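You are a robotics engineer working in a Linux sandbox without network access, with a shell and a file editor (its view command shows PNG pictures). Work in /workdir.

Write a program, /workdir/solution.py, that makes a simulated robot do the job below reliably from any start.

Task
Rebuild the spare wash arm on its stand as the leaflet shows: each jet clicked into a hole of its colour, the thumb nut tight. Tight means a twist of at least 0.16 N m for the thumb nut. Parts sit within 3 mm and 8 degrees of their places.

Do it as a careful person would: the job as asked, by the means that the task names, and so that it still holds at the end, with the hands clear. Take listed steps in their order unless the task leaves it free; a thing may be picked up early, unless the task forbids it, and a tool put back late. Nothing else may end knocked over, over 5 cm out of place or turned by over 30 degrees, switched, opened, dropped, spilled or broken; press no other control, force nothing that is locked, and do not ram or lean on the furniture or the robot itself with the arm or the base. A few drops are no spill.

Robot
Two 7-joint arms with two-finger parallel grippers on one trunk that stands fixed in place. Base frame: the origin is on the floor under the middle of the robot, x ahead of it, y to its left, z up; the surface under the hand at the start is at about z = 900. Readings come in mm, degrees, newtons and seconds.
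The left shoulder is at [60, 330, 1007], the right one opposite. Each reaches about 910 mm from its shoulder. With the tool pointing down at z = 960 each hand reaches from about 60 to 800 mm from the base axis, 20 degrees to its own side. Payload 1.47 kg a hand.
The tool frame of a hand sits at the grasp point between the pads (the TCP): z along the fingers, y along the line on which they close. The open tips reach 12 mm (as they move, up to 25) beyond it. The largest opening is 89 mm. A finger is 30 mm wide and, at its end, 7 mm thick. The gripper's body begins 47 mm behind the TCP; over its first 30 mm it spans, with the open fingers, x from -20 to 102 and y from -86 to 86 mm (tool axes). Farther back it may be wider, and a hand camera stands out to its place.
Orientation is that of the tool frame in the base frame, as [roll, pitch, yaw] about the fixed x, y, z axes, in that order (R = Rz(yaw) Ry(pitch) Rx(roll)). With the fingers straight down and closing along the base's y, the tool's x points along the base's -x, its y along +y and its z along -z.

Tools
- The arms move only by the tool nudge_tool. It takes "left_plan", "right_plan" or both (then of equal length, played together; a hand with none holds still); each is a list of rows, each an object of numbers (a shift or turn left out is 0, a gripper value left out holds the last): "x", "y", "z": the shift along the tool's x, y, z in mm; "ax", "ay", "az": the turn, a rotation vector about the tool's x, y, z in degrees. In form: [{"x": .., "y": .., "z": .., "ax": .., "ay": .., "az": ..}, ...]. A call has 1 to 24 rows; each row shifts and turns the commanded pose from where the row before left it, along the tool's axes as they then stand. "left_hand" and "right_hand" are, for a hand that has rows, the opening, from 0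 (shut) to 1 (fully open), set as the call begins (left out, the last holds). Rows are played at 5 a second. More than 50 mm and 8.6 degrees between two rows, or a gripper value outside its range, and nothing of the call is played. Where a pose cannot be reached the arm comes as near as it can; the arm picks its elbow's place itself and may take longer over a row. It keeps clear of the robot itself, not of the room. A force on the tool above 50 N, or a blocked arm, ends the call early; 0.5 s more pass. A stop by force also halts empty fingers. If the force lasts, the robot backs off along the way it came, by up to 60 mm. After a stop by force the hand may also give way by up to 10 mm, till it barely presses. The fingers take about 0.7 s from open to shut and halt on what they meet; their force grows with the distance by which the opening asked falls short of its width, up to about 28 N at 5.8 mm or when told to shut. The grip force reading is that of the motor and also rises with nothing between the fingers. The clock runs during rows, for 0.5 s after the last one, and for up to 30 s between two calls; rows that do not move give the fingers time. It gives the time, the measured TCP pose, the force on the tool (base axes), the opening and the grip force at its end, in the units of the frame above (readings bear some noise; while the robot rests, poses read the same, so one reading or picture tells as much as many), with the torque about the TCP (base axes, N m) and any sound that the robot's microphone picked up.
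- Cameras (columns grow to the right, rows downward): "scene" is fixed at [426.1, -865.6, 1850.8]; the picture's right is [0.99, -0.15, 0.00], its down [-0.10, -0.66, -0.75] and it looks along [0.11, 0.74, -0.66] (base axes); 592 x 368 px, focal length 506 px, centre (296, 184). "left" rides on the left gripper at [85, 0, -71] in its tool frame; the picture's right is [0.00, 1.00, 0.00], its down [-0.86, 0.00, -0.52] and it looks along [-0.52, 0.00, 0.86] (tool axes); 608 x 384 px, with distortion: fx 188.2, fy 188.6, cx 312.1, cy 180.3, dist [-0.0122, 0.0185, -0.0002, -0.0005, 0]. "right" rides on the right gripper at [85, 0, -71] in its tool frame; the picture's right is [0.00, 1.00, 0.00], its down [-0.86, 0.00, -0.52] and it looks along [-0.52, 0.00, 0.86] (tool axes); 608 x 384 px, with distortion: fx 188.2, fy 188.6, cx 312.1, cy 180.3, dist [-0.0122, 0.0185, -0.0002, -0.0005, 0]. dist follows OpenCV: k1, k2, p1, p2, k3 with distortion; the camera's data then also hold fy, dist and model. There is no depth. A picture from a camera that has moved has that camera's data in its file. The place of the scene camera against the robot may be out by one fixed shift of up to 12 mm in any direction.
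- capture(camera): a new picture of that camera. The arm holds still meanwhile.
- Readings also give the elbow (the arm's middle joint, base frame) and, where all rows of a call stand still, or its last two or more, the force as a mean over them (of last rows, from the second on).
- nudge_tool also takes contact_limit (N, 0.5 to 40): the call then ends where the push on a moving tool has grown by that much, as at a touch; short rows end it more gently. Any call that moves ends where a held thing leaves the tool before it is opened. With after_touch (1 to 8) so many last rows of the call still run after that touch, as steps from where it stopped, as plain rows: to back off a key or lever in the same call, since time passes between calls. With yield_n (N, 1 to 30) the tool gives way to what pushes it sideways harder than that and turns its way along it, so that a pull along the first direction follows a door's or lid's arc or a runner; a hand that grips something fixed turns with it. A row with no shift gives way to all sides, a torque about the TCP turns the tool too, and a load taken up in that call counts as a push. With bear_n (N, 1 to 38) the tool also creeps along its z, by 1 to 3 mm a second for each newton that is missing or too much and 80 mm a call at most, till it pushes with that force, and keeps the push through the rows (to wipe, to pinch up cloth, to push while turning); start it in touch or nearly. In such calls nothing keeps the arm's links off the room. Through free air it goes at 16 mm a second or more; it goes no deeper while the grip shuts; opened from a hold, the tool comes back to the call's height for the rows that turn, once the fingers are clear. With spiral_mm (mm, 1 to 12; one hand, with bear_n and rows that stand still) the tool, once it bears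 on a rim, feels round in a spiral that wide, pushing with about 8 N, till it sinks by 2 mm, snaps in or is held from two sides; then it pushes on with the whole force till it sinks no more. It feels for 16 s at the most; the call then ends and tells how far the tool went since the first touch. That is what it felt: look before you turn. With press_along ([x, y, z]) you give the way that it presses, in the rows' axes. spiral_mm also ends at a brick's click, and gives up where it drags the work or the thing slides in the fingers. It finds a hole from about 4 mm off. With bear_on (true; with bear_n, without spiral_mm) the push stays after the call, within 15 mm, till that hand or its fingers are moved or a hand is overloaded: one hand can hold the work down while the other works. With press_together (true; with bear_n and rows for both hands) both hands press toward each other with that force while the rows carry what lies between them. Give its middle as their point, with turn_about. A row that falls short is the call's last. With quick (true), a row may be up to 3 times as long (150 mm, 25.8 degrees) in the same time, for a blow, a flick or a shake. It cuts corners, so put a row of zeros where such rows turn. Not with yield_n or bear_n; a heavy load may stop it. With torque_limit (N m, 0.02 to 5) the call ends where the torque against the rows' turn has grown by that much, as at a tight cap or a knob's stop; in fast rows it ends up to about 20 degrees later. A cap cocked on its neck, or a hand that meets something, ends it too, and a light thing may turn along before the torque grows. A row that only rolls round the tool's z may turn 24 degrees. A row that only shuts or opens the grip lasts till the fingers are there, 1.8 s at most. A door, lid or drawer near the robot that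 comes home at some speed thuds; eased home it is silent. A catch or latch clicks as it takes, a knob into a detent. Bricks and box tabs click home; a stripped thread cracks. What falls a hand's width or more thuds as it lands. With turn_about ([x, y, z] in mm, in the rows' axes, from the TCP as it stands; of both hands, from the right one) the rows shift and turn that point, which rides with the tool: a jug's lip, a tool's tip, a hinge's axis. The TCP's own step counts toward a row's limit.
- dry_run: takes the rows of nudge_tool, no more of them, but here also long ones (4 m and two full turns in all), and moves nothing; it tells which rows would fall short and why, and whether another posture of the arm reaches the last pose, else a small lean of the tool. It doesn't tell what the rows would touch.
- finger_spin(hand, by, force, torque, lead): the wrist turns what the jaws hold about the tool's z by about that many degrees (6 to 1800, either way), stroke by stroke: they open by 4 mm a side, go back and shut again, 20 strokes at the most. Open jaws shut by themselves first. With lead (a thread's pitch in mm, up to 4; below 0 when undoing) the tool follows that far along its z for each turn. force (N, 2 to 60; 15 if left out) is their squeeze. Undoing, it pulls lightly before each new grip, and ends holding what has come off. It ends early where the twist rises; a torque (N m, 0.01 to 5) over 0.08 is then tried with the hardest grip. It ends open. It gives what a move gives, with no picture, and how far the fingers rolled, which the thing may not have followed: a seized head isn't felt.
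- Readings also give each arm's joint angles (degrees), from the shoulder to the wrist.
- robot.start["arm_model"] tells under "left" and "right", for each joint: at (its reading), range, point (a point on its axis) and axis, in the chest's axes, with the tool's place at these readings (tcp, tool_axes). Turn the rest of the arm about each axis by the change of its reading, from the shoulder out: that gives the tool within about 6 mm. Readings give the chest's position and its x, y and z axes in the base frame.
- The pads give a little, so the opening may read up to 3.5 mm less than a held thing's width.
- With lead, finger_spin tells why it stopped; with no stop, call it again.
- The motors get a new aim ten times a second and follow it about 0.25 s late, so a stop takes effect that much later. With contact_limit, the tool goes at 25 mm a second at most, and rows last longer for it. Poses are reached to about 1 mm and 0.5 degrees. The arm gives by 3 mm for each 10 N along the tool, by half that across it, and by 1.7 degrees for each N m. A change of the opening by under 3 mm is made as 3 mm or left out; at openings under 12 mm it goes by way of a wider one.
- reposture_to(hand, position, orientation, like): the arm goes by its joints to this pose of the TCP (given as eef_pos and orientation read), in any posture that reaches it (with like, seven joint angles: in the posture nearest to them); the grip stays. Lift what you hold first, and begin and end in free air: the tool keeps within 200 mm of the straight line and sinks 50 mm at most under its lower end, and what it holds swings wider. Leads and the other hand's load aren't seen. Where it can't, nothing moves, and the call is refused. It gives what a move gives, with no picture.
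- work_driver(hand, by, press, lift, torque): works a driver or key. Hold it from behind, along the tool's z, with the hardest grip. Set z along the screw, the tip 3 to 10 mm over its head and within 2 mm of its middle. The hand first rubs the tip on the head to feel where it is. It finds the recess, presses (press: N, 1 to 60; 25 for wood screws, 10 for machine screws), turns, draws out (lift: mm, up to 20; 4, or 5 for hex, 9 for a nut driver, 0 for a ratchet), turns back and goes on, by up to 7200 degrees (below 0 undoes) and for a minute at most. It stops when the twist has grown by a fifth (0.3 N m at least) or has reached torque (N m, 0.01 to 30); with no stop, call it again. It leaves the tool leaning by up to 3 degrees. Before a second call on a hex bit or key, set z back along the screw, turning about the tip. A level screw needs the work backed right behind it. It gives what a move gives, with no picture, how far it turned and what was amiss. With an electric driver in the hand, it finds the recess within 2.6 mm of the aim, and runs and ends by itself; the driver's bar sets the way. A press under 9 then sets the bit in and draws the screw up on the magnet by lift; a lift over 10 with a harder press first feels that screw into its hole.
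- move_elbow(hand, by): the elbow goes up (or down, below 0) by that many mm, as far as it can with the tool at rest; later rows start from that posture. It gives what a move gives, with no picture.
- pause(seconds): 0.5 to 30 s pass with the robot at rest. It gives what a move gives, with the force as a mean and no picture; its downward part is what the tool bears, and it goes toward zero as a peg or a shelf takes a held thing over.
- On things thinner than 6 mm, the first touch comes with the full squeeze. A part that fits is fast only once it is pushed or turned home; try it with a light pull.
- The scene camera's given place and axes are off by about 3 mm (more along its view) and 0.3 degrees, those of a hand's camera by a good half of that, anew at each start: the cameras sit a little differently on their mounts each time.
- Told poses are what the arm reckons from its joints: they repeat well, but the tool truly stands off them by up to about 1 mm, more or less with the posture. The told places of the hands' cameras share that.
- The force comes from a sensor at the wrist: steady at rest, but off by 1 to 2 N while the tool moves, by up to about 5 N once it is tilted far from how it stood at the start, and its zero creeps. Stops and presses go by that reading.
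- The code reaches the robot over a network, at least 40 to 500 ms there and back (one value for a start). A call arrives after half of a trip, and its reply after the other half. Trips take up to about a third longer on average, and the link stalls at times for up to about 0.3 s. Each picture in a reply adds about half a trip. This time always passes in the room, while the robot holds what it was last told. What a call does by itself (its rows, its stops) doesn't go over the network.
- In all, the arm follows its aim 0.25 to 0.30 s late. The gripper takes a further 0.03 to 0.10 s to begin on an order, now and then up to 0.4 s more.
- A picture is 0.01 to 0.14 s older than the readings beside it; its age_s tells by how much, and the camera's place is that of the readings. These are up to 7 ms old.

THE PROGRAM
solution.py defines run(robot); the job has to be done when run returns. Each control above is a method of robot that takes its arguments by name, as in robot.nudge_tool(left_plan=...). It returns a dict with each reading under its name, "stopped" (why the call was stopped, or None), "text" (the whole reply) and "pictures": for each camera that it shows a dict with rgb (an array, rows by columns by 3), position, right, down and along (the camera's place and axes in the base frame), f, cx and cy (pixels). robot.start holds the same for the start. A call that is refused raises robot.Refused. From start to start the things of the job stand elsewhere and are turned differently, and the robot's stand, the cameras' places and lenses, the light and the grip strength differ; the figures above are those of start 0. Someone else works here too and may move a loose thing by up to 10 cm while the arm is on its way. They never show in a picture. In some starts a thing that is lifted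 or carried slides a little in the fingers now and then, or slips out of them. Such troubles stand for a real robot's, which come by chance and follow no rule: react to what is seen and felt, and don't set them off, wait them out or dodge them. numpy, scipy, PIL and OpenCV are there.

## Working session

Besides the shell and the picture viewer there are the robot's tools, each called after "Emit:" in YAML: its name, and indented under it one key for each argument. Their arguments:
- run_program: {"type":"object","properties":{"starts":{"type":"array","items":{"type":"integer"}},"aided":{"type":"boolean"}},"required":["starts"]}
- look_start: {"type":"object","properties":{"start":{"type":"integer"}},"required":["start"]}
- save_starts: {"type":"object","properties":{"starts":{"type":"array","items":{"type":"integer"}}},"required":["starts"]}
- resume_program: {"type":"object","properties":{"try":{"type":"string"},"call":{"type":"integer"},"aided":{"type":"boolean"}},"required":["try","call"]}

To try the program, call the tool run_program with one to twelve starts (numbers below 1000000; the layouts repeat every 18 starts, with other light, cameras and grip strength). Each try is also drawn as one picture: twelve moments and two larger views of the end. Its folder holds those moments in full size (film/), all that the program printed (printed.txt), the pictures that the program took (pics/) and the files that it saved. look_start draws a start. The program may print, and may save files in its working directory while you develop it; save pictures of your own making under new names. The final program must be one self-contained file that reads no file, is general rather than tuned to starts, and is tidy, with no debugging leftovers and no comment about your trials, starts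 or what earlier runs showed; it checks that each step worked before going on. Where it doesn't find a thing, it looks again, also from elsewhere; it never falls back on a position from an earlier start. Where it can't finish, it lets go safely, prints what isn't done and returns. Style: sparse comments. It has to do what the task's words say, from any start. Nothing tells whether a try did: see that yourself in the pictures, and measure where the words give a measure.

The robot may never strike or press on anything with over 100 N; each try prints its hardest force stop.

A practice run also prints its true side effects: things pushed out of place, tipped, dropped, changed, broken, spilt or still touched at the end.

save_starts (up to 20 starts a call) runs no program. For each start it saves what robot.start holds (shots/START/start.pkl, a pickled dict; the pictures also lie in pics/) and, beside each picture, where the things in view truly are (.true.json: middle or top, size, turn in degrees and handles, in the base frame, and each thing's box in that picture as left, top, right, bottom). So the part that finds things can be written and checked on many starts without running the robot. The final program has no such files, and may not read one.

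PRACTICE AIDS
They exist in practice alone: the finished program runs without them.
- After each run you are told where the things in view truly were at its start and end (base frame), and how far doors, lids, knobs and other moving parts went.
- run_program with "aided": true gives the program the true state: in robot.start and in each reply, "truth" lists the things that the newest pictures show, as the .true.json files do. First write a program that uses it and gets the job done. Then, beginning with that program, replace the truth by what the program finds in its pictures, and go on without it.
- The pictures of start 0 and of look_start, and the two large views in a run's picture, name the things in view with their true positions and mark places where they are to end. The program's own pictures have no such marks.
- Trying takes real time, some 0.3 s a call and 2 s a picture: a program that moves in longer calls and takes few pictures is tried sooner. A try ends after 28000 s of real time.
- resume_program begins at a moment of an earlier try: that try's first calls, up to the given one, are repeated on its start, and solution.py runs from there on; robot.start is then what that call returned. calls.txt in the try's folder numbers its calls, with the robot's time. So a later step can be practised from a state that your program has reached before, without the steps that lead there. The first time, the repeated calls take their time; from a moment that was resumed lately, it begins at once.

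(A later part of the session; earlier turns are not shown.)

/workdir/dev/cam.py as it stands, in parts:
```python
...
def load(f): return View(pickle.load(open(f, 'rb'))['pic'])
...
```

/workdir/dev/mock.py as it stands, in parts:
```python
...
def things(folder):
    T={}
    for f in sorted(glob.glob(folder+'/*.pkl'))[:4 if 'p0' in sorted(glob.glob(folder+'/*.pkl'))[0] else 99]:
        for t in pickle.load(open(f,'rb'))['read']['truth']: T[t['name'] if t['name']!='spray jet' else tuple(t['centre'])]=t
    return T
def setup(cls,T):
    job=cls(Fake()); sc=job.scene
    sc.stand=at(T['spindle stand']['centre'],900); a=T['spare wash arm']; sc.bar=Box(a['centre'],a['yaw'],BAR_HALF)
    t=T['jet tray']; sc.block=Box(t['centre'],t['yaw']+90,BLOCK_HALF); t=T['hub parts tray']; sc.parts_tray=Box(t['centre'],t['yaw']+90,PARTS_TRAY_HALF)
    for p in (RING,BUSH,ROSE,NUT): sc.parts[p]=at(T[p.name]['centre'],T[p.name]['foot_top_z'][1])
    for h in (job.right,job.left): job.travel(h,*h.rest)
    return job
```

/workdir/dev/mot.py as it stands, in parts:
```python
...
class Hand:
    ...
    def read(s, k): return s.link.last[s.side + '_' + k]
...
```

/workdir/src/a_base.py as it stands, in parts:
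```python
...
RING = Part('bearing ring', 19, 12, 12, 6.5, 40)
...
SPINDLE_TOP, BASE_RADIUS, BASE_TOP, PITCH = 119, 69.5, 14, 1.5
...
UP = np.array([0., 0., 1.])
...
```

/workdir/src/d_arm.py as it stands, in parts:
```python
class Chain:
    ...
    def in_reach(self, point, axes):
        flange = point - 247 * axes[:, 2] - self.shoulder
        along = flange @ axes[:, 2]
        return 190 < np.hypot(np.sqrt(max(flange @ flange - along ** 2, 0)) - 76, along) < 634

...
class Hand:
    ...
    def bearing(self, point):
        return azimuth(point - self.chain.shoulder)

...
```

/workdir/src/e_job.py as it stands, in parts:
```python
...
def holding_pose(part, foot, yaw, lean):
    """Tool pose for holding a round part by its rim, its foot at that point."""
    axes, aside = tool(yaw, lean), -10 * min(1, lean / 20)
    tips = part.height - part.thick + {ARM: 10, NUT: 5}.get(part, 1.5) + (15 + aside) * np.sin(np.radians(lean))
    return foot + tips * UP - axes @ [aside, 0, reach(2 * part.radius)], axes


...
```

```bash
cd /workdir/src; cat d_arm.py x_test.py z_dev.py; cat ../dev/mock.py; cat /tmp/e.py; cat ../pm.py ../pr.sh
```

```text
class Chain:
    """The arm's kinematics, used to foresee which paths it can follow."""

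    def __init__(self, start, side):
        model = start['arm_model'][side]
        chest, origin = np.array(start['chest axes'], float).T, np.array(start['chest position'], float)
        self.zero, self.limits = np.array(model['at'], float), np.array(model['range'], float)
        self.points = np.array(model['point']) @ chest.T + origin
        self.axes = np.array([unit(chest @ axis) for axis in model['axis']])
        self.tcp = chest @ model['tcp'] + origin
        self.tool = Rotation.from_matrix(chest @ np.array(model['tool_axes']).T).as_matrix()
        self.shoulder = self.points[0]

    def forward(self, joints):
        rotation, shift, points, axes = np.eye(3), np.zeros(3), [], []
        for point, axis, angle in zip(self.points, self.axes, joints - self.zero):
            points.append(rotation @ point + shift)
            axes.append(rotation @ axis)
            rotation = rotation @ turn(axis * angle)
            shift = points[-1] - rotation @ point
        return rotation @ self.tcp + shift, rotation @ self.tool, np.array(points), np.array(axes)

    def in_reach(self, point, axes):
        flange = point - 247 * axes[:, 2] - self.shoulder
        along = flange @ axes[:, 2]
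        return 190 < np.hypot(np.sqrt(max(flange @ flange - along ** 2, 0)) - 76, along) < 634

    def follow(self, joints, poses, table):
        """Joint angles at the end of these poses, or None where the arm would be strained or low."""
        joints = np.array(joints, float)
        margin = min(5, self.margin(joints) - 1)
        for point, axes in poses:
            for _ in range(10):
                tcp, rotation, points, hinges = self.forward(joints)
                error = np.r_[point - tcp, 200 * cv2.Rodrigues(axes @ rotation.T)[0][:, 0]]
                if abs(error).max() < .7:
                    break
                jacobian = np.vstack([np.cross(hinges, tcp - points).T, 200 * hinges.T])
                step = jacobian.T @ np.linalg.solve(jacobian @ jacobian.T + 25 * np.eye(6), error)
                joints += np.degrees(step) * min(1, .3 / abs(step).max())
            else:
                return None
            if (self.margin(joints) < margin or norm(points[4] - self.shoulder) > 641
                    or points[3, 2] < table + 150 or points[4, 2] < table + 115):
                return None
        return joints

    def margin(self, joints):
        return min((joints - self.limits[:, 0]).min(), (self.limits[:, 1] - joints).min())


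def between(start, goal, stride=45., long_way=False):
    """Poses along a straight line, short enough for one row each."""
    change = start[1].T @ goal[1]
    swing = np.cross(UP, change[:, 2])
    swing = unit(swing) * np.degrees(np.arctan2(norm(swing), change[2, 2]))
    roll = azimuth((turn(-swing) @ change)[:, 0])
    if long_way:
        roll -= np.copysign(360, roll)
    count = int(max(1, np.ceil(norm(goal[0] - start[0]) / stride), np.ceil(np.hypot(norm(swing), roll) / 8)))
    return [(start[0] + (goal[0] - start[0]) * f, start[1] @ turn(swing * f) @ turn(UP * roll * f))
            for f in np.linspace(0, 1, count + 1)]


def rows_of(poses):
    return [dict(zip(('x', 'y', 'z', 'ax', 'ay', 'az'), map(float, [*a.T @ (q - p), *turn_of(a.T @ b)])))
            for (p, a), (q, b) in zip(poses, poses[1:])]


def gripper_balls(opening):
    """The gripper as rows of x, y, z and radius in the tool frame."""
    tip, half = reach(opening), opening / 2
    balls = [(x, side * y, tip - back, 0) for side in (-1, 1) for x in (-15, -7.5, 0, 7.5, 15)
             for y in (half, half + 7.5) for back in (0, 8)]
    balls += [(x, side * (half + 4), tip - back, 6) for side in (-1, 1) for x in (-10, 0, 10) for back in (17, 26, 35)]
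    balls += [(x, side * (half + out), tip - back, 12) for side in (-1, 1) for x in (-8, 8)
              for back, out in ((46, 5), (58, 16), (72, 31))]
    balls += [(x, y * (half + 28), -62, 17) for x in (-5, 15) for y in np.linspace(-1, 1, 7)]
    balls += [(x, y, -70, 22) for x in (40, 62, 84) for y in (-18, 0, 18)]
    balls += [(0, y, -110, 45) for y in (-35, 0, 35)] + [(55, 0, -105, 42)]
    balls += [(0, 0, z, 58) for z in (-150, -195, -240)]
    return np.array(balls, float)


class Link:
    """Calls the robot and keeps its latest readings."""

    def __init__(self, robot):
        self.robot, self.last, self.snaps = robot, dict(robot.start), 0

    def call(self, name, **arguments):
        reply = getattr(self.robot, name)(**arguments)
        self.last.update(reply)
        for line in reply['text'].splitlines():
            if line.startswith('heard'):
                self.snaps += line.count('snap')
        trace(self, name, arguments, reply)  #D
        return reply


class Hand:
    def __init__(self, link, side):
        self.link, self.side, self.out = link, side, 1 if side == 'left' else -1
        self.chain = Chain(link.robot.start, side)
        self.fix = np.zeros(6)
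        self.load = np.zeros((0, 4))
        self.rest = np.array([340., 470 * self.out, 1150]), tool(25 * self.out, 10)
        self.ready = np.array([430., 220 * self.out, 1120]), tool(-15 * self.out, 15)

    def read(self, name):
        return np.array(self.link.last[f'{self.side}_{name}'], float)

    @property
    def point(self):
        return self.read('eef_pos')

    @property
    def axes(self):
        return Rotation.from_euler('xyz', self.read('orientation'), degrees=True).as_matrix()

    @property
    def pose(self):
        return self.point, self.axes

    @property
    def opening(self):
        return float(self.read('opening'))

    def bearing(self, point):
        return azimuth(point - self.chain.shoulder)

    def play(self, rows, opening=None, **options):
        """Play rows; gives the reason for a stop, or None."""
        if opening is not None:
            options[f'{self.side}_hand'] = float(np.clip(opening / 89, 0, 1))
        for first in range(0, len(rows), 24):
            stop = self.link.call('nudge_tool', **{f'{self.side}_plan': rows[first:first + 24]}, **options)['stopped']
            if stop:
                return stop

    def move(self, point, axes=None, stride=45., long_way=False, **options):
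        goal = point, self.axes if axes is None else axes
        return self.play(rows_of(between(self.pose, goal, stride, long_way)), **options)

    def settle(self, point, axes=None, within=.4, **options):
        """Repeat a short move until the joints' slack is taken up."""
        axes = self.axes if axes is None else axes
        for _ in range(6):
            if norm((self.point - point) * [1, 1, .6]) < within and norm(turn_of(self.axes.T @ axes)) < 1:
                return None
            stop = self.move(point, axes, 20, **options)
            if stop:
                return stop

    def feel(self, point, axes=None, force=4):
        """Move gently; tells whether something was touched on the way."""
        return bool(self.move(point, axes, 5, contact_limit=force))

    def rise(self, z):
        """Straight up to that height, also out of a press."""
        goal, axes = at(self.point, z), self.axes
        for _ in range(5):
            if self.point[2] > z - 2:
                break
            self.move(goal, axes, 12 if z - self.point[2] < 45 else 25)

    def grip(self, opening):
        self.play([{}] * (4 if abs(self.opening - opening) > 25 else 3), opening)
        if opening:
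            self.load = np.zeros((0, 4))

    def carry(self, points, radius):
        points = (np.array(points) - self.point) @ self.axes
        self.load = np.c_[points, np.full(len(points), radius)]

    def force(self):
        self.link.call('pause', seconds=.5)
        return self.read('mean force')

    def look(self):
        picture = self.link.call('capture', camera=self.side)['pictures'][self.side]
        keep(self, picture)  #D
        return View(picture, *self.pose, self.opening, self.fix)


class Jet:
    def __init__(self, colour, head, axis, racked=False):
        self.colour, self.head, self.axis, self.racked = colour, head, axis, racked


class Scene:
    """What is known to stand on the table, and paths round it."""

    def __init__(self, table):
        self.table = table
        self.stand = self.bar = self.block = self.parts_tray = None
        self.parts, self.mounted, self.jets, self.filled = {}, [], [], set()

    @property
    def bar_top(self):
        return self.table + BAR_TOP + (ARM.seat if ARM in self.mounted else 0)

    def hole(self, offset):
        return self.bar.point((offset, 0), self.bar_top)

    def floor(self, point):
        """Height of what lies under a loose thing."""
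        if self.block is not None and self.block.outside(point) < 0:
            return self.table + BLOCK_TOP
        if self.parts_tray is not None and self.parts_tray.outside(point) < 0:
            return self.table + TRAY_FLOOR
        return self.table + (BASE_TOP if apart(point, self.stand) < BASE_RADIUS else 0)

    def solids(self, but=None):
        """Upright prisms as (box, rounding, top)."""
        def post(point, radius, top):
            return Box(point, 0, (0, 0)), radius, top

        def rim(box, half):
            return [(Box(box.point(side * np.eye(2)[k] * (half[k] - 2), 0), box.angle + 90 * k, (0, half[1 - k] - 2)),
                     2, self.table + TRAY_RIM) for side in (-1, 1) for k in (0, 1)]

        table, solids = self.table, []
        if self.stand is not None:
            solids += [post(self.stand, 70, table + BASE_TOP), post(self.stand, 16, table + RING.seat),
                       post(self.stand, 9, table + SPINDLE_TOP)]
            solids += [post(self.stand, part.radius, table + part.seat + part.height) for part in self.mounted]
        if self.bar is not None and but is not ARM:
            solids += [(self.bar, 0, self.bar_top), post(self.bar.centre, ARM.radius, self.bar_top + 4)]
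            solids += [post(self.hole(offset), 9, self.bar_top + 15) for offset in self.filled]
        if self.block is not None:
            solids += [(self.block, 0, table + BLOCK_TOP)] + rim(self.block, JET_TRAY_HALF)
        if self.parts_tray is not None:
            solids += [(self.parts_tray, 0, table + TRAY_FLOOR)] + rim(self.parts_tray, PARTS_TRAY_HALF)
        solids += [post(top, part.radius, top[2]) for part, top in self.parts.items() if part is not but]
        for jet in self.jets:
            if jet is not but:
                for offset, radius in ((-2, 9), (2, 9), (14, 5)):
                    point = jet.head + offset * jet.axis
                    solids.append(post(point, radius, point[2] + (4.5 if jet.racked else radius)))
        return solids

    def clearance(self, poses, balls, but=None, slack=0.):
        """Least gap for each pose; slack widens all things sideways."""
        points = np.array([point + balls[:, :3] @ axes.T for point, axes in poses])
        gaps = points[..., 2] - self.table
        for box, rounding, top in self.solids(but):
            near = points[..., 2] - top - balls[:, 3] < 30
            side, above = box.outside(points[near]) - rounding - slack, points[near][:, 2] - top
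            gap = np.hypot(np.maximum(side, 0), np.maximum(above, 0)) + np.minimum(np.maximum(side, above), 0)
            gaps[near] = np.minimum(gaps[near], gap)
        return np.minimum((gaps - balls[:, 3]).min(1), 30)

    def overreach(self, pose):
        """How far the camera goes past the stand, toward the leaflet that leans behind it."""
        camera = pose[0] + pose[1] @ [102, 0, -62]
        return max(0., camera[0] - self.stand[0] - 90 - .6 * (camera[2] - self.table))

    def path(self, hand, state, stops, balls, but=None):
        """Legs through these poses and the state at the end, or None."""
        (pose, joints), legs = state, []
        ends = self.clearance([pose, stops[-1]], balls, but)
        for index, stop in enumerate(stops):
            need = min(12, ends[0] - 1 if index == 0 else 12, ends[1] - 1 if index == len(stops) - 1 else 12)
            if not hand.chain.in_reach(*stop):
                return None
            for long_way in (False, True):
                after = hand.chain.follow(joints, between(pose, stop, long_way=long_way)[1:], self.table)
                if after is not None:
                    break
            if after is None or self.clearance(between(pose, stop, 14, long_way), balls, but).min() < need:
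                return None
            legs.append((stop, long_way))
            pose, joints = stop, after
        return legs, (pose, joints)

    def route(self, hand, state, goal, balls, but=None):
        """The simplest path that keeps clear: straight, over the top, or by way of the ready pose."""
        def raised(pose, z):
            point = at(pose[0], max(z, pose[0][2]))
            for _ in range(12):
                if hand.chain.in_reach(point, pose[1]):
                    break
                point = point - 10 * heading(hand.bearing(point))
            return point, pose[1]

        start, table = state[0], self.table
        if not hand.chain.in_reach(*goal):
            return None
        low, high = max(start[0][2], goal[0][2], table + 125), table + 205
        for stops in ([], [raised(start, low), raised(goal, low)], [raised(start, high), raised(goal, high)],
                      [raised(start, high), hand.ready, raised(goal, high)]):
            stops = [s for s in stops if norm(s[0] - start[0]) > 1 and norm(s[0] - goal[0]) > 1]
            found = self.path(hand, state, stops + [goal], balls, but)
            if found:
                return found


def run(robot):
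    job = Hub(robot)
    try:
        job.get_bearings()
        for part in (RING, ARM, BUSH, ROSE, NUT):
            job.mount(part)
        job.survey(job.right, SURVEY)
        note('done', [(t['name'][:9], t['foot_top_z'][0], t['tilt']) for t in _things('') if t['foot_top_z'][0] > 925])
    except Trouble as e:
        note('TROUBLE', e)

import pickle as _pk, time as _tm
np.set_printoptions(suppress=True, linewidth=220, precision=1)
_D = dict(n=0, k=0, link=None, t=0)
def _f(x):
    if isinstance(x, (float, np.floating)): return round(float(x), 2)
    if isinstance(x, np.ndarray): return str(x.round(1)).replace('  ', ' ')
    if isinstance(x, (list, tuple)): return '[' + ' '.join(str(_f(y)) for y in x) + ']'
    return x
def note(*a): print('#%d t%.0f' % (_D['n'], _D['t']), *[_f(x) for x in a], flush=True)
def trace(link, name, args, o):
    _D['n'] += 1; _D['link'] = link; _D['t'] = o.get('t', _D['t'])
    ex = [l[:90] for l in o['text'].split('\n') if l.startswith('heard')]
    st = o.get('stopped')
    if ex or (st and 'contact_limit' not in args and 'torque_limit' not in args): note('   >', name, (st or '')[:120], ex)
def keep(hand, pic):
    L = hand.link.last
    _pk.dump(dict(pic=pic, side=hand.side, fix=hand.fix.copy(), read={k: v for k, v in L.items() if k != 'pictures'}), open('p%03d.pkl' % _D['n'], 'wb'))
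def _things(name): return [t for t in (_D['link'].last.get('truth') or []) if name in t['name']]
def truth(name, p, foot=False, axis=None):
    name = {'wash arm': 'spare wash'}.get(name, name)
    T = _things(name)
    if not T: return
    t = min(T, key=lambda t: apart(t['centre'], p)); e = np.array(p[:2]) - t['centre'][:2]
    if axis is not None: note('   err', name, p + 6 * axis - t['centre'], 'tilt', round(np.degrees(np.arccos(-axis[2]))), t['tilt'])
    else: note('   err', name, e, *(('dz', p[2] - t['foot_top_z'][0], 'tilt', t['tilt']) if foot else ()))
import sys,glob,pickle,time,types
SRC=''.join(open('/workdir/src/'+f).read() for f in sorted(__import__('os').listdir('/workdir/src')) if f[0] in 'abcdef' and f.endswith('.py'))
exec(SRC+open('/workdir/src/z_dev.py').read())
class Fake:
    class Refused(Exception): pass
    def __init__(s):
        s.start=pickle.load(open('/workdir/shots/0/start.pkl','rb'))
        s.ch={k:Chain(s.start,k) for k in('left','right')}
        s.q={k:np.array(s.start[k+'_joint angles'],float) for k in s.ch}; s.op={'left':89,'right':89}
        s.p={k:s.ch[k].forward(s.q[k])[:2] for k in s.ch}
    def reply(s):
        o=dict(stopped=None,text='',t=0)
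        for k in s.ch:
            o[k+'_eef_pos']=s.p[k][0]; o[k+'_orientation']=Rotation.from_matrix(s.p[k][1]).as_euler('xyz',degrees=True); o[k+'_joint angles']=s.q[k]; o[k+'_opening']=s.op[k]
        return o
    def nudge_tool(s,**a):
        for k in s.ch:
            if k+'_hand' in a: s.op[k]=89*a[k+'_hand']
            for r in a.get(k+'_plan',[]):
                p,R=s.p[k]; g=lambda n:np.array([r.get(x,0.) for x in n])
                s.p[k]=(p+R@g('xyz'),R@turn(g(('ax','ay','az'))))
                q=s.ch[k].follow(s.q[k],[s.p[k]],800)
                if q is None: print('MOCK IK FAIL',k,s.p[k][0],s.q[k])
                else: s.q[k]=q
        return s.reply()
    def reposture_to(s,hand,position,orientation,like):
        p,R=np.array(position),Rotation.from_euler('xyz',orientation,degrees=True).as_matrix()
        s.q[hand]=s.ch[hand].follow(like,between(s.ch[hand].forward(np.array(like,float))[:2],(p,R)),800); s.p[hand]=(p,R); return s.reply()
def things(folder):
    T={}
    for f in sorted(glob.glob(folder+'/*.pkl'))[:4 if 'p0' in sorted(glob.glob(folder+'/*.pkl'))[0] else 99]:
        for t in pickle.load(open(f,'rb'))['read']['truth']: T[t['name'] if t['name']!='spray jet' else tuple(t['centre'])]=t
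    return T
def setup(cls,T):
    job=cls(Fake()); sc=job.scene
    sc.stand=at(T['spindle stand']['centre'],900); a=T['spare wash arm']; sc.bar=Box(a['centre'],a['yaw'],BAR_HALF)
    t=T['jet tray']; sc.block=Box(t['centre'],t['yaw']+90,BLOCK_HALF); t=T['hub parts tray']; sc.parts_tray=Box(t['centre'],t['yaw']+90,PARTS_TRAY_HALF)
    for p in (RING,BUSH,ROSE,NUT): sc.parts[p]=at(T[p.name]['centre'],T[p.name]['foot_top_z'][1])
    for h in (job.right,job.left): job.travel(h,*h.rest)
    return job
exec(open('/workdir/dev/mock.py').read())
for f in ['012_start0']+['010_start%d'%s for s in (1,3,5,7,11,16)]:
    T=things('/workdir/runs/'+f); job=setup(Hub,T); sc=job.scene; o=f+' '; t=time.time()
    job.travel(job.left,*job.left.ready)
    for part in (RING,ARM,BUSH,ROSE,NUT):
        foot=at(sc.bar.centre,900) if part is ARM else sc.parts[part]-part.height*UP
        pl=job.plan_part(part,foot); o+=f"{part.name[-4:]} {None if pl is None else [round(wrap(x)) for x in pl]} "
        if pl:
            p,R=holding_pose(part,foot,*pl[:2]); job.travel(job.left,p+40*UP,R,2*part.radius+16); sc.parts.pop(part,0)
            if part is ARM: sc.bar=Box(sc.stand,98,BAR_HALF)
            job.travel(job.left,*holding_pose(part,sc.stand+135*UP,pl[2],pl[1])); sc.mounted.append(part)
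    print(o,round(time.time()-t,1))
import sys,cv2,numpy as np,pickle
# usage: pm.py out scale cols crop|- pkl...
out,sc,cols,crop=sys.argv[1],float(sys.argv[2]),int(sys.argv[3]),sys.argv[4]
I=[]
for f in sys.argv[5:]:
    a=pickle.load(open(f,'rb'))['pic']['rgb'][...,::-1] if f.endswith('pkl') else cv2.imread(f)
    if crop!='-':
        x0,y0,x1,y1=map(int,crop.split(',')); a=a[y0:y1,x0:x1]
    a=cv2.resize(np.ascontiguousarray(a),None,fx=sc,fy=sc,interpolation=cv2.INTER_CUBIC)
    cv2.putText(a,'/'.join(f.split('/')[-2:])[4:-4],(4,14),0,.45,(0,255,0),1)
    I.append(a)
h=max(a.shape[0] for a in I);w=max(a.shape[1] for a in I)
W=np.zeros((h*((len(I)+cols-1)//cols),w*cols,3),np.uint8)
for i,a in enumerate(I): W[h*(i//cols):h*(i//cols)+a.shape[0],w*(i%cols):w*(i%cols)+a.shape[1]]=a
cv2.imwrite(out,W)
#!/bin/bash
cut -c1-${1:-260} $(ls -d /workdir/runs/* | tail -1)/printed.txt
```

```bash
cd /workdir/src; cat e_job.py
```

```text
class Slipped(Trouble):
    """The held thing has left the fingers."""


Grasp = namedtuple('Grasp', 'point axes opening')
CAMERA, CAMERA_LEAN = np.array([85., 0., -71.]), 31
SURVEY = {'left': ((520, 380), (520, 170)), 'right': ((520, -30), (530, -240))}
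WIDER_SURVEY = {'left': ((640, 400), (640, 200), (420, 330), (420, 90), (560, -20)),
                'right': ((640, -110), (640, -330), (420, -330), (400, -90), (470, 110), (500, 300))}


class Bench:
    """Moving about and looking."""

    def __init__(self, robot):
        self.link = Link(robot)
        self.left, self.right = Hand(self.link, 'left'), Hand(self.link, 'right')
        self.scene = Scene(900.)

    def state(self, hand):
        return hand.pose, hand.read('joint angles')

    def try_travel(self, hand, point, axes, opening=None, but=None):
        for _ in range(3):
            balls = np.r_[gripper_balls(hand.opening), hand.load]
            if opening is not None and abs(opening - hand.opening) > 3:
                balls = np.r_[balls, gripper_balls(opening)]
            found = self.scene.route(hand, self.state(hand), (point, axes), balls, but)
            if not found:
                return False
            for stop, long_way in found[0]:
                halted = hand.move(*stop, long_way=long_way, opening=opening)
                self.check_hold(hand)
                if halted or norm(hand.point - stop[0]) > 10:
                    note('travel fell short', stop[0], hand.point, hand.read('joint angles'))  #D
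                    break
            else:
                return True
        return False

    def travel(self, hand, point, axes, opening=None, but=None):
        if not self.try_travel(hand, point, axes, opening, but):
            self.unwind(hand)
            if not self.try_travel(hand, point, axes, opening, but):
                raise Trouble(f'the {hand.side} hand finds no clear way')

    def unwind(self, hand):
        """Back to the ready pose with the elbow up."""
        note('unwind', hand.side, hand.point, hand.read('joint angles'))  #D
        point, axes = hand.ready
        if not self.try_travel(hand, point, axes):
            hand.rise(self.scene.table + 170)
            hand.move(point + 40 * UP, stride=30)
        orientation = Rotation.from_matrix(axes).as_euler('xyz', degrees=True)
        try:
            self.link.call('reposture_to', hand=hand.side, position=(point + 40 * UP).tolist(),
                           orientation=orientation.tolist(), like=[15, -20, 0, 112, 0, 75, 0])
        except self.link.robot.Refused:
            hand.move(point, axes)
        self.check_hold(hand)

    def check_hold(self, hand):
        if len(hand.load) and hand.opening < 5:
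            hand.load = hand.load[:0]
            raise Slipped('a part slipped out of the fingers')

    def park(self, hand):
        if norm(hand.point - hand.rest[0]) > 20:
            self.travel(hand, *hand.rest)

    def overlook(self, hand, eye):
        """A picture straight down from that place, or None where the hand cannot go."""
        for swing in (0, .5, 1):
            axes = tool(swing * hand.bearing(eye), CAMERA_LEAN)
            if self.try_travel(hand, eye - axes @ CAMERA, axes, None if len(hand.load) else 89):
                return hand.look()

    def survey(self, hand, places):
        self.park(self.right if hand is self.left else self.left)
        views = []
        for place in places[hand.side]:
            view = self.overlook(hand, at(place, self.scene.table + 300))
            if view is None:
                self.unwind(hand)
                view = self.overlook(hand, at(place, self.scene.table + 300))
            views += [view] if view else []
        return views

    def free_spots(self, hand, xs, ys):
        """Places on the bare table with their distance to the nearest thing."""
        spots = np.array([(x, y, self.scene.table) for x in xs for y in ys], float)
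        room = np.min([box.outside(spots) - rounding for box, rounding, _ in self.scene.solids()], 0)
        worth = np.minimum(room, 110) - .15 * abs(np.linalg.norm(spots - hand.chain.shoulder, axis=1) - 450)
        return [spots[i] for i in np.argsort(-worth) if room[i] > 45]

    def find_stand(self, hand, views):
        rough = find_stand(views, self.scene.table, workspace(1.5))
        if rough is None:
            rough = find_stand(views + self.survey(hand, WIDER_SURVEY), self.scene.table, workspace(1.5))
        if rough is None:
            raise Trouble('the stand is not found')
        self.scene.stand = rough

    def centre_stand(self, hand):
        scene = self.scene
        for height in (255, 290, 255):
            view = self.overlook(hand, scene.stand + height * UP)
            rough = view and find_stand([view], scene.table, Sheet(scene.stand, 200, 1.5))
            if rough is None:
                self.find_stand(hand, self.survey(hand, SURVEY))
            elif apart(rough, scene.stand) > 12:
                scene.stand = rough
            else:
                exact = centre_stand(view, rough)
                scene.stand = rough if exact is None else exact
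                if exact is not None:
                    break
        truth('stand', scene.stand)  #D

    def find_arm(self, views):
        found = find_bar(views, self.scene.table + BAR_TOP)
        found = found and refine_bar(views, *found, 12)
        if found:
            self.scene.bar = Box(*found, BAR_HALF)
        return bool(found)

    def touch_table(self, hand):
        for spot in self.free_spots(hand, (350, 380), range(0, 400 * hand.out, 40 * hand.out))[:3]:
            axes = tool(hand.bearing(spot))
            self.travel(hand, spot + 55 * UP, axes, 0)
            touched = hand.feel(spot + 5 * UP, force=3)
            height = hand.point[2] - reach(0)
            hand.rise(spot[2] + 60)
            if touched:
                return height
        raise Trouble('the table top is not found')

    def calibrate(self, hand, views):
        """Correct the camera's mount from pictures of the wash arm taken with the wrist turned."""
        scene = self.scene
        self.park(self.right if hand is self.left else self.left)
        hand.table = scene.table = self.touch_table(hand)
        for height in (150, 190, 150):
            spot = min((scene.hole(-95), scene.hole(95)), key=lambda p: apart(p, hand.chain.shoulder))
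            spot = spot - max(0, apart(spot, hand.chain.shoulder) - 580) * heading(hand.bearing(spot))
            close = []
            for roll in (120, 0, -120):
                if self.try_travel(hand, at(spot, scene.table + height), tool(hand.bearing(spot) + roll), 89):
                    close.append(hand.look())
            fix = calibrate(close + views, scene.hole(0), scene.bar.angle) if len(close) > 1 else None
            note('fix', hand.side, hand.table, fix)  #D
            if fix is not None:
                hand.fix[:] = fix
                return
            views = self.survey(hand, SURVEY)
            self.find_arm(views + close)
        raise Trouble(f'the {hand.side} camera cannot be calibrated')

    def get_bearings(self):
        for hand in (self.right, self.left):
            self.travel(hand, *hand.rest)
        views = {hand: self.survey(hand, SURVEY) for hand in (self.left, self.right)}
        every = views[self.left] + views[self.right]
        if not self.find_arm(every) and not self.find_arm(every + self.survey(self.left, WIDER_SURVEY)):
            raise Trouble('the wash arm is not found')
        self.find_stand(self.left, every)
        for hand in (self.right, self.left):
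            self.calibrate(hand, views[hand])
        self.find_arm(every)
        self.find_stand(self.left, every)
        self.list_jets(views[self.right])
        self.list_parts(every[:3])
        self.centre_stand(self.left)

    def list_parts(self, views):
        scene, sheet = self.scene, workspace(1.5)
        scene.parts_tray = find_parts_tray(views, scene.table) or scene.parts_tray
        allowed = sheet.distance(scene.stand) > 30
        if ARM not in scene.mounted:
            allowed &= scene.bar.outside(sheet.points(0)) > 12
        scene.parts = {}
        for part in (BUSH, NUT, ROSE, RING):
            centre = None if part in scene.mounted else find_part(views, part, scene.table, sheet, allowed)
            if centre is not None:
                scene.parts[part] = at(centre, scene.floor(centre) + part.height)
                allowed &= sheet.distance(centre) > 25
                truth(part.name, centre)  #D

    def jet_blobs(self, views, colour, point):
        """The pixels round a jet, without those where something may hide it."""
        scene, blobs = self.scene, []
        for view in views:
            if view.sees(point, 8) > .9 and apart(view.eye, point) < 1.1 * (view.eye[2] - point[2]):
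                blob = Blob(view, colour, point)
                hidden = view.free[blob.where] < 1
                if scene.block is not None and scene.block.outside(point) > 0:
                    hidden |= scene.block.outside(blob.level(scene.table + BLOCK_TOP)) < 0
                blob.ignore(hidden & (blob.cover < .5))
                blob.ignore(scene.bar.outside(blob.level(scene.bar_top)) < (6 if ARM in scene.mounted else 0))
                if blob.weight.mean() > .4:
                    blobs.append(blob)
        return blobs

    def measure_jet(self, views, colour, spot):
        scene = self.scene
        if scene.block is not None and scene.block.outside(spot) < -6:
            head = at(spot, scene.table + BLOCK_TOP + HEAD)
            blobs = self.jet_blobs(views, colour, head)
            score, head, axis = upright_jet(blobs, head) if blobs else (0, head, -UP)
            if score > .72:
                return Jet(colour, head, axis, racked=True)
        blobs = self.jet_blobs(views, colour, at(spot, scene.table + 13))
        if blobs:
            score, head, axis = loose_jet(blobs, at(spot, scene.table + 13), scene.table)
            if score > .6 and 2 < head[2] - scene.table < 40:
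                return Jet(colour, head, axis)

    def list_jets(self, views):
        scene = self.scene
        scene.block = find_jet_tray(views, scene.table) or scene.block
        scene.jets = []
        for colour in COLOURS:
            for spot in jet_spots(views, colour, scene.table + 18):
                jet = self.measure_jet(views, colour, spot)
                if jet and all(norm(jet.head - other.head) > 12 for other in scene.jets):
                    scene.jets.append(jet)
        note('jets', [jet.colour[0] + 'LR'[jet.racked] for jet in scene.jets])  #D

    def bear(self, hands, limit, enough):
        """Push straight down in small steps until enough() or the force limit, then ease off."""
        rest = [hand.force()[2] for hand in hands]
        depth = push = 0.

        def shift(dz, rows, still):
            return self.link.call('nudge_tool', **{
                f'{hand.side}_plan': [dict(zip('xyz', map(float, hand.axes[2] * dz / rows)))] * rows + [{}] * still
                for hand in hands})['stopped']

        while depth < 75 and push < limit and not enough():
            step = np.clip((limit + 2 - push) / 3.5, 1.2, 5)
            depth += step
            if shift(-step, 2, 2):
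                break
            push = max(hand.read('mean force')[2] - zero for hand, zero in zip(hands, rest))
        lowest = [hand.point for hand in hands]
        note('bear', push, depth, [hand.read('mean force') for hand in hands])  #D
        shift(depth, int(depth / 5) + 1, 0)
        return lowest


def holding_pose(part, foot, yaw, lean):
    """Tool pose for holding a round part by its rim, its foot at that point."""
    axes, aside = tool(yaw, lean), -10 * min(1, lean / 20)
    tips = part.height - part.thick + {ARM: 10, NUT: 5}.get(part, 1.5) + (15 + aside) * np.sin(np.radians(lean))
    return foot + tips * UP - axes @ [aside, 0, reach(2 * part.radius)], axes


def turned(pose, centre, angle, drop=0.):
    rotation = turn(angle * UP)
    return centre + rotation @ (pose[0] - centre) - drop * UP, rotation @ pose[1]


class Hub(Bench):
    """The left hand's work: the parts on the spindle."""

    def roomy_angle(self, jets):
        """The arm's angle on the stand that leaves these jets the most room."""
        def worth(angle):
            bar = Box(self.scene.stand, angle, BAR_HALF)
            return sum(min(bar.outside(jet.head), 80) for jet in jets) - .5 * abs(angle - 98)

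        return max(range(70, 121, 2), key=worth)

    def plan_part(self, part, foot):
        """A grasp, and the yaw at which that grasp puts the part on the spindle."""
        hand, scene = self.left, self.scene
        balls = gripper_balls(2 * part.radius + 16)
        over, seat = scene.stand + (SPINDLE_TOP + 8) * UP, scene.stand + (part.seat + 10) * UP
        swings = sorted(range(-120, 121, 15), key=abs)
        if part is ARM:
            yaws = [scene.bar.angle + flip + skew for flip in (0, 180) for skew in (0, -15, 15)]
            spin = self.roomy_angle([jet for jet in scene.jets if not jet.racked]) - scene.bar.angle
        else:
            yaws = [hand.bearing(foot) + swing for swing in swings]

        def cost(option):
            lean, yaw = option
            skew = abs(wrap(yaw - scene.bar.angle, 180)) if part is ARM else 0
            return (lean / 8 + abs(wrap(yaw - hand.bearing(foot))) / 40 + skew / 5
                    + scene.overreach(holding_pose(part, foot, yaw, lean)) / 25)

        for slack, (lean, yaw) in product((4, 1), sorted(product((0, 10, 20, 30, 40), yaws), key=cost)):
            grasp = holding_pose(part, foot, yaw, lean)
            above = grasp[0] + (part.thick + 22) * UP, grasp[1]
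            if scene.clearance(between(above, grasp, 12), balls, part, slack).min() < .5:
                continue
            ends = [yaw + spin, yaw + spin + 180] if part is ARM else [hand.bearing(over) + s for s in swings[:5]]
            ends = [end for end in ends if hand.chain.in_reach(*holding_pose(part, over, end, lean))]
            there = ends and scene.route(hand, self.state(hand), above, balls)
            if not there or not hand.chain.in_reach(*grasp):
                continue
            for end in ends:
                top, bottom = holding_pose(part, over, end, lean), holding_pose(part, seat, end, lean)
                carried = scene.route(hand, there[1], top, balls, part)
                rest = between(top, bottom)
                if part is NUT:
                    rest += [turned(bottom, seat, a) for a in [*range(0, 60, 8), *range(48, -60, -8)]]
                if carried and hand.chain.follow(carried[1][1], rest, scene.table) is not None:
                    return yaw, lean, end

    def see_part(self, part):
        """The part's foot in a new picture, if it is still about where it was."""
        scene, view = self.scene, self.left.look()
        if part is ARM:
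            found = refine_bar([view], scene.hole(0), scene.bar.angle)
            if found and abs(found[1] - scene.bar.angle) < 4:
                scene.bar = Box(*found, BAR_HALF)
                return at(found[0], scene.table)
            return None
        top = centre_part(view, part, scene.parts[part], 8)
        if top is not None:
            scene.parts[part] = top
            return top - part.height * UP

    def search_part(self, part):
        views = []
        for places in (SURVEY, WIDER_SURVEY):
            views += self.survey(self.left, places)
            found = ARM in self.scene.mounted or self.find_arm(views)
            self.list_parts(views)
            if found if part is ARM else part in self.scene.parts:
                return
        raise Trouble(f'the {part.name} is not found')

    def pick_part(self, part):
        """Lift the part; gives the pose over the spindle and its foot in the tool frame, or None."""
        hand, scene = self.left, self.scene
        if part is not ARM and part not in scene.parts:
            return None
        foot = at(scene.bar.centre, scene.table) if part is ARM else scene.parts[part] - part.height * UP
        plan = self.plan_part(part, foot)
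        if not plan:
            self.unwind(hand)
            plan = self.plan_part(part, foot)
        if not plan:
            raise Trouble(f'the {part.name} cannot be reached')
        yaw, lean, end = plan
        note('plan', part.name, wrap(yaw), lean, wrap(end))  #D
        point, axes = holding_pose(part, foot, yaw, lean)
        self.travel(hand, point + (part.thick + 22) * UP, axes, 2 * part.radius + 16)
        foot = self.see_part(part)
        if foot is None:
            return None
        truth(part.name, foot)  #D
        point = holding_pose(part, foot, yaw, lean)[0]
        hand.settle(point + (part.thick + 4) * UP, axes, .7, contact_limit=5)
        blocked = hand.feel(point, axes) and hand.point[2] > point[2] + 3
        if not blocked:
            hand.settle(point, axes, .6, contact_limit=5)
            hand.grip(0)
        if blocked or abs(hand.opening + 1.5 - 2 * part.radius) > 4.5:
            note('missed', blocked, hand.opening)  #D
            hand.grip(2 * part.radius + 16)
            hand.rise(point[2] + part.thick + 25)
            return None
        held = (foot - hand.point) @ hand.axes * [1, 0, 1]
        if part is ARM:
            hand.carry([scene.bar.point((s, 0), scene.table + 16) for s in range(-180, 181, 15)], 18)
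            self.arm_in_hand = heading(scene.bar.angle) @ hand.axes
            scene.bar = Box((-999, 0), 0, BAR_HALF)
        else:
            hand.carry([foot + part.height / 2 * UP, *(foot + 6 * UP + (part.radius - 6) * circle(6))],
                       max(7, part.height / 2))
            del scene.parts[part]
        hand.rise(point[2] + part.thick + 24)
        self.check_hold(hand)
        return tool(end, lean), held

    def check_in_hand(self, view, part, held):
        """Where the part's foot now is in the tool frame."""
        foot = view.tcp + view.axes @ held
        if part is ARM:
            direction = view.axes @ self.arm_in_hand
            found = refine_bar([view], foot + BAR_TOP * UP, azimuth(direction))
            seen = found and found[0] - BAR_TOP * UP
        else:
            seen = held_part(view, part, foot + part.height * UP)
            seen = None if seen is None else seen - part.height * UP
        note('in hand', part.name, None if seen is None else seen - foot)  #D
        return held if seen is None else (seen - view.tcp) @ view.axes

    def put_on(self, part, axes, held):
        """Lower the held part over the spindle; tells whether it went down."""
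        hand, scene = self.left, self.scene

        def place(height):
            return scene.stand + height * UP - axes @ held

        def height():
            return (hand.point + hand.axes @ held)[2] - scene.table

        if part is ARM:
            self.travel(hand, place(SPINDLE_TOP + 25) - [100, 0, 0], axes)
        for _ in range(3):
            self.travel(hand, place(SPINDLE_TOP + 12), axes)
            view = hand.look()
            stand = find_stand([view], scene.table, Sheet(scene.stand, 200, 1.5))
            if stand is None or apart(stand, scene.stand) < 6:
                break
            self.centre_stand(hand)
        held = self.check_in_hand(view, part, held)
        truth(part.name, view.tcp + view.axes @ held, foot=True)  #D
        goal, enough = {RING: (50, 56), ARM: (48, 58), BUSH: (62, 86), ROSE: (85, 95), NUT: (108, 117)}[part]
        hand.settle(place(SPINDLE_TOP + 3), axes, contact_limit=4)
        for _ in range(4):
            hand.feel(at(hand.point, place(goal)[2]), axes)
            note('lowered', part.name, height(), hand.read('contact_force'))  #D
            self.check_hold(hand)
            if height() < enough:
                return True
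            hand.play([{}] * 3, bear_n=10, spiral_mm=4, press_along=(-hand.axes[2]).tolist())
            note('spiral', height(), hand.point + hand.axes @ held - scene.stand)  #D
        hand.rise(place(SPINDLE_TOP + 15)[2])
        return False

    def mount(self, part):
        hand, scene = self.left, self.scene
        for _ in range(6):
            try:
                hold = self.pick_part(part)
                for _ in range(3 if hold else 0):
                    if self.put_on(part, *hold):
                        return self.finish_part(part, hold[1])
                    self.centre_stand(hand)
                if hold:
                    raise Trouble(f'the {part.name} does not go on the spindle')
            except Slipped:
                note('SLIPPED', part.name)  #D
            self.search_part(part)
        raise Trouble(f'the {part.name} cannot be picked up')

    def finish_part(self, part, held):
        hand, scene = self.left, self.scene
        if part is NUT:
            self.screw_down(held)
        if part is ARM:
            angle = azimuth(hand.axes @ self.arm_in_hand) % 180
            scene.bar = Box(scene.stand, angle, BAR_HALF)
        hand.grip(2 * part.radius + 14)
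        if part is BUSH:
            self.press_bush()
        scene.mounted.append(part)
        hand.rise(scene.table + SPINDLE_TOP + 42)

    def press_bush(self):
        """Press the flange home with a fingertip on each side of the spindle."""
        hand, scene = self.left, self.scene
        axes, seated = hand.axes, scene.table + BUSH.seat + BUSH.height
        corner = axes @ [-15 * min(1, abs(axes[2, 0]) / .1), 0, reach(20)]
        hand.rise(hand.point[2] + BUSH.thick + 4)
        hand.settle(at(scene.stand, hand.point[2]) - corner * [1, 1, 0], axes, 1, opening=20, contact_limit=4)
        hand.grip(20)
        for limit in (30, 42):
            hand.feel(at(hand.point, seated - corner[2] - 2))
            lowest, = self.bear([hand], limit, lambda: False)
            note('bush top', lowest[2] + corner[2] - seated)  #D
            if lowest[2] + corner[2] < seated + 1.8:
                return
        raise Trouble('the hub bush does not go home')

    def twist(self, centre):
        """Torque that the nut takes, in N m."""
        hand = self.left
        return hand.read('ft_torque')[2] + np.cross(hand.point - centre, hand.read('contact_force'))[2] / 1000

    def swing(self, centre, sense, step, most, drop=0., **options):
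        """Turn the hand about the spindle as far as the arm comfortably goes; gives the angle and any stop."""
        hand = self.left
        upright = hand.axes[2, 2] < -.997
        step = step if upright else min(step, 8)
        poses, joints = [hand.pose], hand.read('joint angles')
        for angle in np.arange(step, most + 1, step):
            pose = turned(hand.pose, centre, sense * angle, drop * angle / 360)
            joints = hand.chain.follow(joints, [pose], self.scene.table)
            if joints is None or hand.chain.margin(joints) < 12 and angle > 30:
                break
            poses.append(pose)
        rows = [{'az': float(-sense * step), 'z': drop * step / 360}] * (len(poses) - 1) if upright else rows_of(poses)
        stop = hand.play(rows, **options)
        planned = step * len(rows)
        short = sense * azimuth((poses[-1][1] @ hand.axes.T)[:, 0]) % 360
        return planned - (short if short <= planned + 5 and stop else 0), stop

    def tighten(self, centre):
        """Twist slowly with a fresh grip; tells whether the nut is tight."""
        hand = self.left
        hand.grip(2 * NUT.radius + 10)
        self.swing(centre, 1, 8, 32)
        hand.play([{}] * 2)
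        rest = self.twist(centre)
        hand.grip(0)
        for _ in range(14):
            hand.play(rows_of([hand.pose, turned(hand.pose, centre, -2.5)]) + [{}] * 2)
            note('twist', round(self.twist(centre) - rest, 3))  #D
            if self.twist(centre) - rest > .27:
                return True
        return False

    def screw_down(self, held):
        hand, scene = self.left, self.scene
        foot = hand.point + hand.axes @ held
        lean, start, done = np.degrees(np.arcsin(hand.axes[2, 0])), foot[2], 0
        seat = scene.table + NUT.seat
        while done < 10 * 360:
            far = start - PITCH * (done + 320) / 360 > seat + 1.5
            angle, stop = self.swing(foot, -1, 23 if far else 10, 322, PITCH, torque_limit=.12)
            done += max(angle, 20)
            note('stroke', angle, done, stop, hand.read('ft_torque'), hand.read('contact_force'))  #D
            if stop and self.tighten(foot):
                if done < 3 * 360:
                    raise Trouble('the thumb nut binds before it is down')
                return
            hand.grip(2 * NUT.radius + 10)
            self.swing(foot, 1, 23, 322)
            foot[2] = max(start - PITCH * done / 360, seat)
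            hand.settle(*holding_pose(NUT, foot, azimuth(hand.axes[:, 0]), round(lean / 10) * 10), .7)
            hand.grip(0)
            if abs(hand.opening + 1.5 - 2 * NUT.radius) > 4.5:
                hand.grip(50)
                hand.rise(scene.table + SPINDLE_TOP + 42)
                raise Slipped('the thumb nut has come off')
        raise Trouble('the thumb nut does not get tight')
```

```bash
cd /workdir; ls start0 start0/pics shots | head -60; ls runs/012_start0 runs/010_start3 | head -80; cat > build.sh <<'E'
#!/bin/bash
# usage: build.sh [test file]
cd /workdir/src; cat a_base.py b_vis.py c_vis.py d_arm.py e_job.py $(ls f_*.py 2>/dev/null) ${1:-x_test.py} z_dev.py > ../solution.py; python3 -m py_compile ../solution.py && wc -l ../solution.py
E
chmod +x build.sh; cp /tmp/e.py dev/m_hub.py; python3 dev/m_hub.py 2>&1 | tail -20
```

```text
shots:
0
1
10
11
12
13
14
15
16
17
2
3
4
5
6
7
8
9

start0:
pics

start0/pics:
000_left.json
000_left.png
000_right.json
000_right.png
000_scene.json
000_scene.png
runs/010_start3:
bush.pkl
calls.txt
film.png
j0.pkl
j1.pkl
j2.pkl
lc0.pkl
lc1.pkl
lc2.pkl
nut.pkl
printed.txt
rc0.pkl
rc1.pkl
rc2.pkl
ring.pkl
sL0.pkl
sL1.pkl
sR0.pkl
sR1.pkl
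solution.py
st0.pkl
st1.pkl

runs/012_start0:
calls.txt
film.png
p006.pkl
p008.pkl
p011.pkl
p013.pkl
p018.pkl
p020.pkl
p022.pkl
p028.pkl
p030.pkl
p032.pkl
p034.pkl
printed.txt
solution.py
012_start0 ring [-9, 0, -21]  arm [-87, 0, 98] bush [2, 0, -21] rose [39, 10, -21]  nut [11, 0, -21]  0.4
010_start1 ring [-3, 0, -24]  arm [-97, 0, 98] bush [8, 0, -24] rose [30, 10, -24]  nut [18, 0, -24]  0.4
#48 t0 unwind left [613.4 233.4 971.8] [ 19.1 12.7 -13. 102.6 12.  58.9 -53.9]
Traceback (most recent call last):
  File "/workdir/dev/m_hub.py", line 11, in <module>
    job.travel(job.left,*holding_pose(part,sc.stand+135*UP,pl[2],pl[1])); sc.mounted.append(part)
    ~~~~~~~~~~^^^^^^^^^^^^^^^^^^^^^^^^^^^^^^^^^^^^^^^^^^^^^^^^^^^^^^^^^^
  File "<string>", line 950, in travel
Trouble: the left hand finds no clear way
```

View /workdir/start0/pics/000_scene.png

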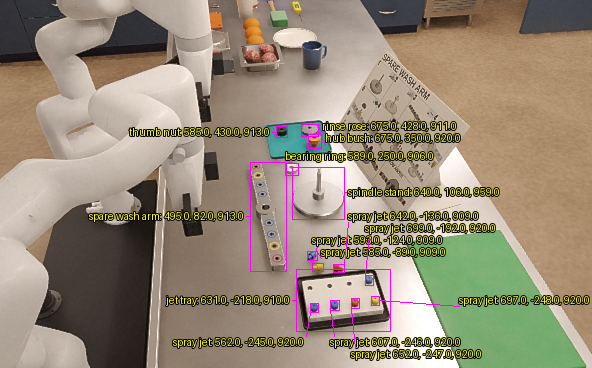

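```bash
cd /workdir; cat > /tmp/f.py <<'E'
exec(open('/workdir/dev/mock.py').read())
T=things('/workdir/runs/010_start3'); job=setup(Hub,T); sc=job.scene
print(sc.stand, job.left.chain.shoulder)
h=job.left
for z in (127,131,135,150):
  for lean in (0,10,20):
    print(z,lean,[ (s,h.chain.in_reach(*holding_pose(RING,sc.stand+z*UP,h.bearing(sc.stand)+s,lean))) for s in (0,30)])
import json,glob
for s in range(18):
    T={}
    for f in glob.glob(f'/workdir/shots/{s}/**/*.true.json',recursive=True):
        d=json.load(open(f)); d=d['things'] if isinstance(d,dict) and 'things' in d else d
        for t in d: T[t['name']]=t
    if s==0: print(T['spindle stand'])
    print(s, {k[:12]:[round(x) for x in (T[k].get('centre') or T[k].get('middle') or T[k].get('top'))[:2]] for k in T if k!='spray jet'})
E
python3 /tmp/f.py
```

```text
[642. -30. 900.] [  59.7  330.  1006.8]
127 0 [(0, np.False_), (30, np.False_)]
127 10 [(0, np.True_), (30, np.False_)]
127 20 [(0, np.True_), (30, np.True_)]
131 0 [(0, np.False_), (30, np.False_)]
131 10 [(0, np.True_), (30, np.False_)]
131 20 [(0, np.True_), (30, np.True_)]
135 0 [(0, np.False_), (30, np.False_)]
135 10 [(0, np.False_), (30, np.False_)]
135 20 [(0, np.True_), (30, np.True_)]
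150 0 [(0, np.False_), (30, np.False_)]
150 10 [(0, np.False_), (30, np.False_)]
150 20 [(0, np.True_), (30, np.True_)]
{'name': 'spindle stand', 'centre': [640.0, 106.0, 959.0], 'size': [138.0, 139.0, 119.0], 'yaw': -87.0, 'tilt': 0, 'foot_top_z': [900.0, 1019.0], 'box': [279, 197, 332, 255]}
0 {'spindle stan': [640, 106], 'bearing ring': [589, 250], 'spare wash a': [495, 82], 'hub bush': [675, 350], 'rinse rose': [675, 428], 'thumb nut': [585, 430], 'jet tray': [631, -218]}
1 {'spindle stan': [589, 97], 'bearing ring': [561, 301], 'spare wash a': [449, 135], 'hub bush': [621, 406], 'rinse rose': [622, 484], 'thumb nut': [532, 487], 'jet tray': [583, -170], 'hub parts tr': [577, 447]}
2 {'spindle stan': [605, -42], 'bearing ring': [582, 91], 'spare wash a': [482, 35], 'hub bush': [675, 200], 'rinse rose': [675, 278], 'thumb nut': [585, 280], 'hub parts tr': [630, 240]}
3 {'spindle stan': [642, -30], 'bearing ring': [613, 234], 'spare wash a': [484, -33], 'hub bush': [678, 256], 'rinse rose': [664, 333], 'thumb nut': [575, 318], 'jet tray': [630, -320], 'label drawer': [351, -100]}
4 {'spindle stan': [587, -13], 'bearing ring': [535, 180], 'spare wash a': [425, 51], 'hub bush': [626, 315], 'rinse rose': [616, 392], 'thumb nut': [527, 382], 'jet tray': [602, -267], 'hub parts tr': [576, 348]}
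5 {'spindle stan': [592, 32], 'bearing ring': [541, 180], 'spare wash a': [425, 26], 'hub bush': [648, 295], 'rinse rose': [648, 373], 'thumb nut': [558, 376], 'jet tray': [565, -269], 'hub parts tr': [603, 335]}
6 {'spindle stan': [639, 51], 'bearing ring': [578, 186], 'spare wash a': [486, 41], 'hub bush': [666, 313], 'rinse rose': [659, 390], 'thumb nut': [569, 384], 'jet tray': [628, -277], 'label drawer': [351, -50]}
7 {'spindle stan': [585, 36], 'bearing ring': [561, 161], 'spare wash a': [452, 33], 'hub bush': [607, 304], 'rinse rose': [615, 382], 'thumb nut': [525, 392], 'hub parts tr': [566, 348]}
8 {'spindle stan': [591, 23], 'bearing ring': [569, 166], 'spare wash a': [440, 16], 'hub bush': [655, 285], 'rinse rose': [651, 363], 'thumb nut': [561, 360], 'jet tray': [580, -270], 'hub parts tr': [608, 323]}
9 {'spindle stan': [647, 41], 'bearing ring': [618, 190], 'spare wash a': [526, 168], 'hub bush': [744, 295], 'rinse rose': [751, 373], 'thumb nut': [661, 382], 'label drawer': [401, -50]}
10 {'spindle stan': [640, 80], 'bearing ring': [624, 258], 'spare wash a': [478, 92], 'hub bush': [659, 357], 'rinse rose': [658, 435], 'thumb nut': [568, 435], 'label drawer': [351, 0], 'jet tray': [640, -226]}
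11 {'spindle stan': [569, 2], 'bearing ring': [541, 186], 'spare wash a': [433, 150], 'hub bush': [648, 316], 'rinse rose': [633, 392], 'thumb nut': [545, 377], 'jet tray': [579, -271]}
12 {'spindle stan': [587, 55], 'bearing ring': [596, 198], 'spare wash a': [436, 21], 'hub bush': [640, 304], 'rinse rose': [644, 382], 'thumb nut': [554, 388], 'jet tray': [573, -270]}
13 {'spindle stan': [635, 24], 'bearing ring': [595, 171], 'spare wash a': [476, 36], 'hub bush': [679, 314], 'rinse rose': [673, 392], 'thumb nut': [583, 386], 'jet tray': [630, -270]}
14 {'spindle stan': [592, 21], 'bearing ring': [538, 300], 'spare wash a': [428, 75], 'hub bush': [628, 292], 'rinse rose': [634, 370], 'thumb nut': [545, 379], 'jet tray': [580, -270], 'hub parts tr': [586, 336]}
15 {'spindle stan': [640, 119], 'bearing ring': [605, 353], 'spare wash a': [474, 135], 'hub bush': [695, 347], 'rinse rose': [700, 425], 'thumb nut': [610, 433], 'jet tray': [630, -220]}
16 {'spindle stan': [594, 50], 'bearing ring': [531, 338], 'spare wash a': [517, 224], 'hub bush': [617, 363], 'rinse rose': [611, 440], 'thumb nut': [521, 436], 'jet tray': [630, -220], 'label drawer': [351, 0]}
17 {'spindle stan': [590, 30], 'bearing ring': [562, 156], 'spare wash a': [450, 32], 'hub bush': [666, 273], 'rinse rose': [678, 350], 'thumb nut': [589, 365], 'jet tray': [580, -270]}
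```

```bash
cd /workdir; python3 - <<'E'
import re
p='src/e_job.py'; s=open(p).read()
s=s.replace("over, seat = scene.stand + (SPINDLE_TOP + 8) * UP,","over, seat = scene.stand + (SPINDLE_TOP + 12) * UP,")
s=s.replace("hand.chain.in_reach(*holding_pose(part, over, end, lean))]","hand.chain.in_reach(*holding_pose(part, over + 12 * UP, end, lean))]")
open(p,'w').write(s)
E
sed -i 's/135\*UP/131*UP/' dev/m_hub.py; python3 dev/m_hub.py 2>&1 | tail -20; ./build.sh
```

```text
012_start0 ring [-9, 0, -21]  arm [-87, 0, 98] bush [2, 10, -21] rose [39, 10, -21]  nut [11, 0, -21]  0.4
010_start1 ring [-3, 0, -24]  arm [-97, 0, 98] bush [8, 0, -24] rose [30, 10, -24]  nut [18, 0, -24]  0.4
010_start3 ring [-40, 20, -32]  arm [-84, 20, -82] bush [-7, 20, -32] rose [-30, 20, -32]  nut [-1, 20, -32]  0.5
010_start5 ring [-17, 0, -29]  arm [-97, 0, 98] bush [-3, 0, -29] rose [34, 10, -29]  nut [5, 0, -29]  0.4
010_start7 ring [-19, 0, -29]  arm [-90, 0, 98] bush [-3, 0, -29] rose [35, 10, -29]  nut [8, 0, -29]  0.4
010_start11 ring [-17, 0, -33]  arm [-93, 0, 98] bush [-1, 0, -33] rose [-39, 10, -33]  nut [6, 0, -33]  0.4
010_start16 ring [-89, 0, -28]  arm [-10, 0, 98] bush [3, 0, -28] rose [41, 10, -28]  nut [13, 0, -28]  0.4
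1475 ../solution.py
```

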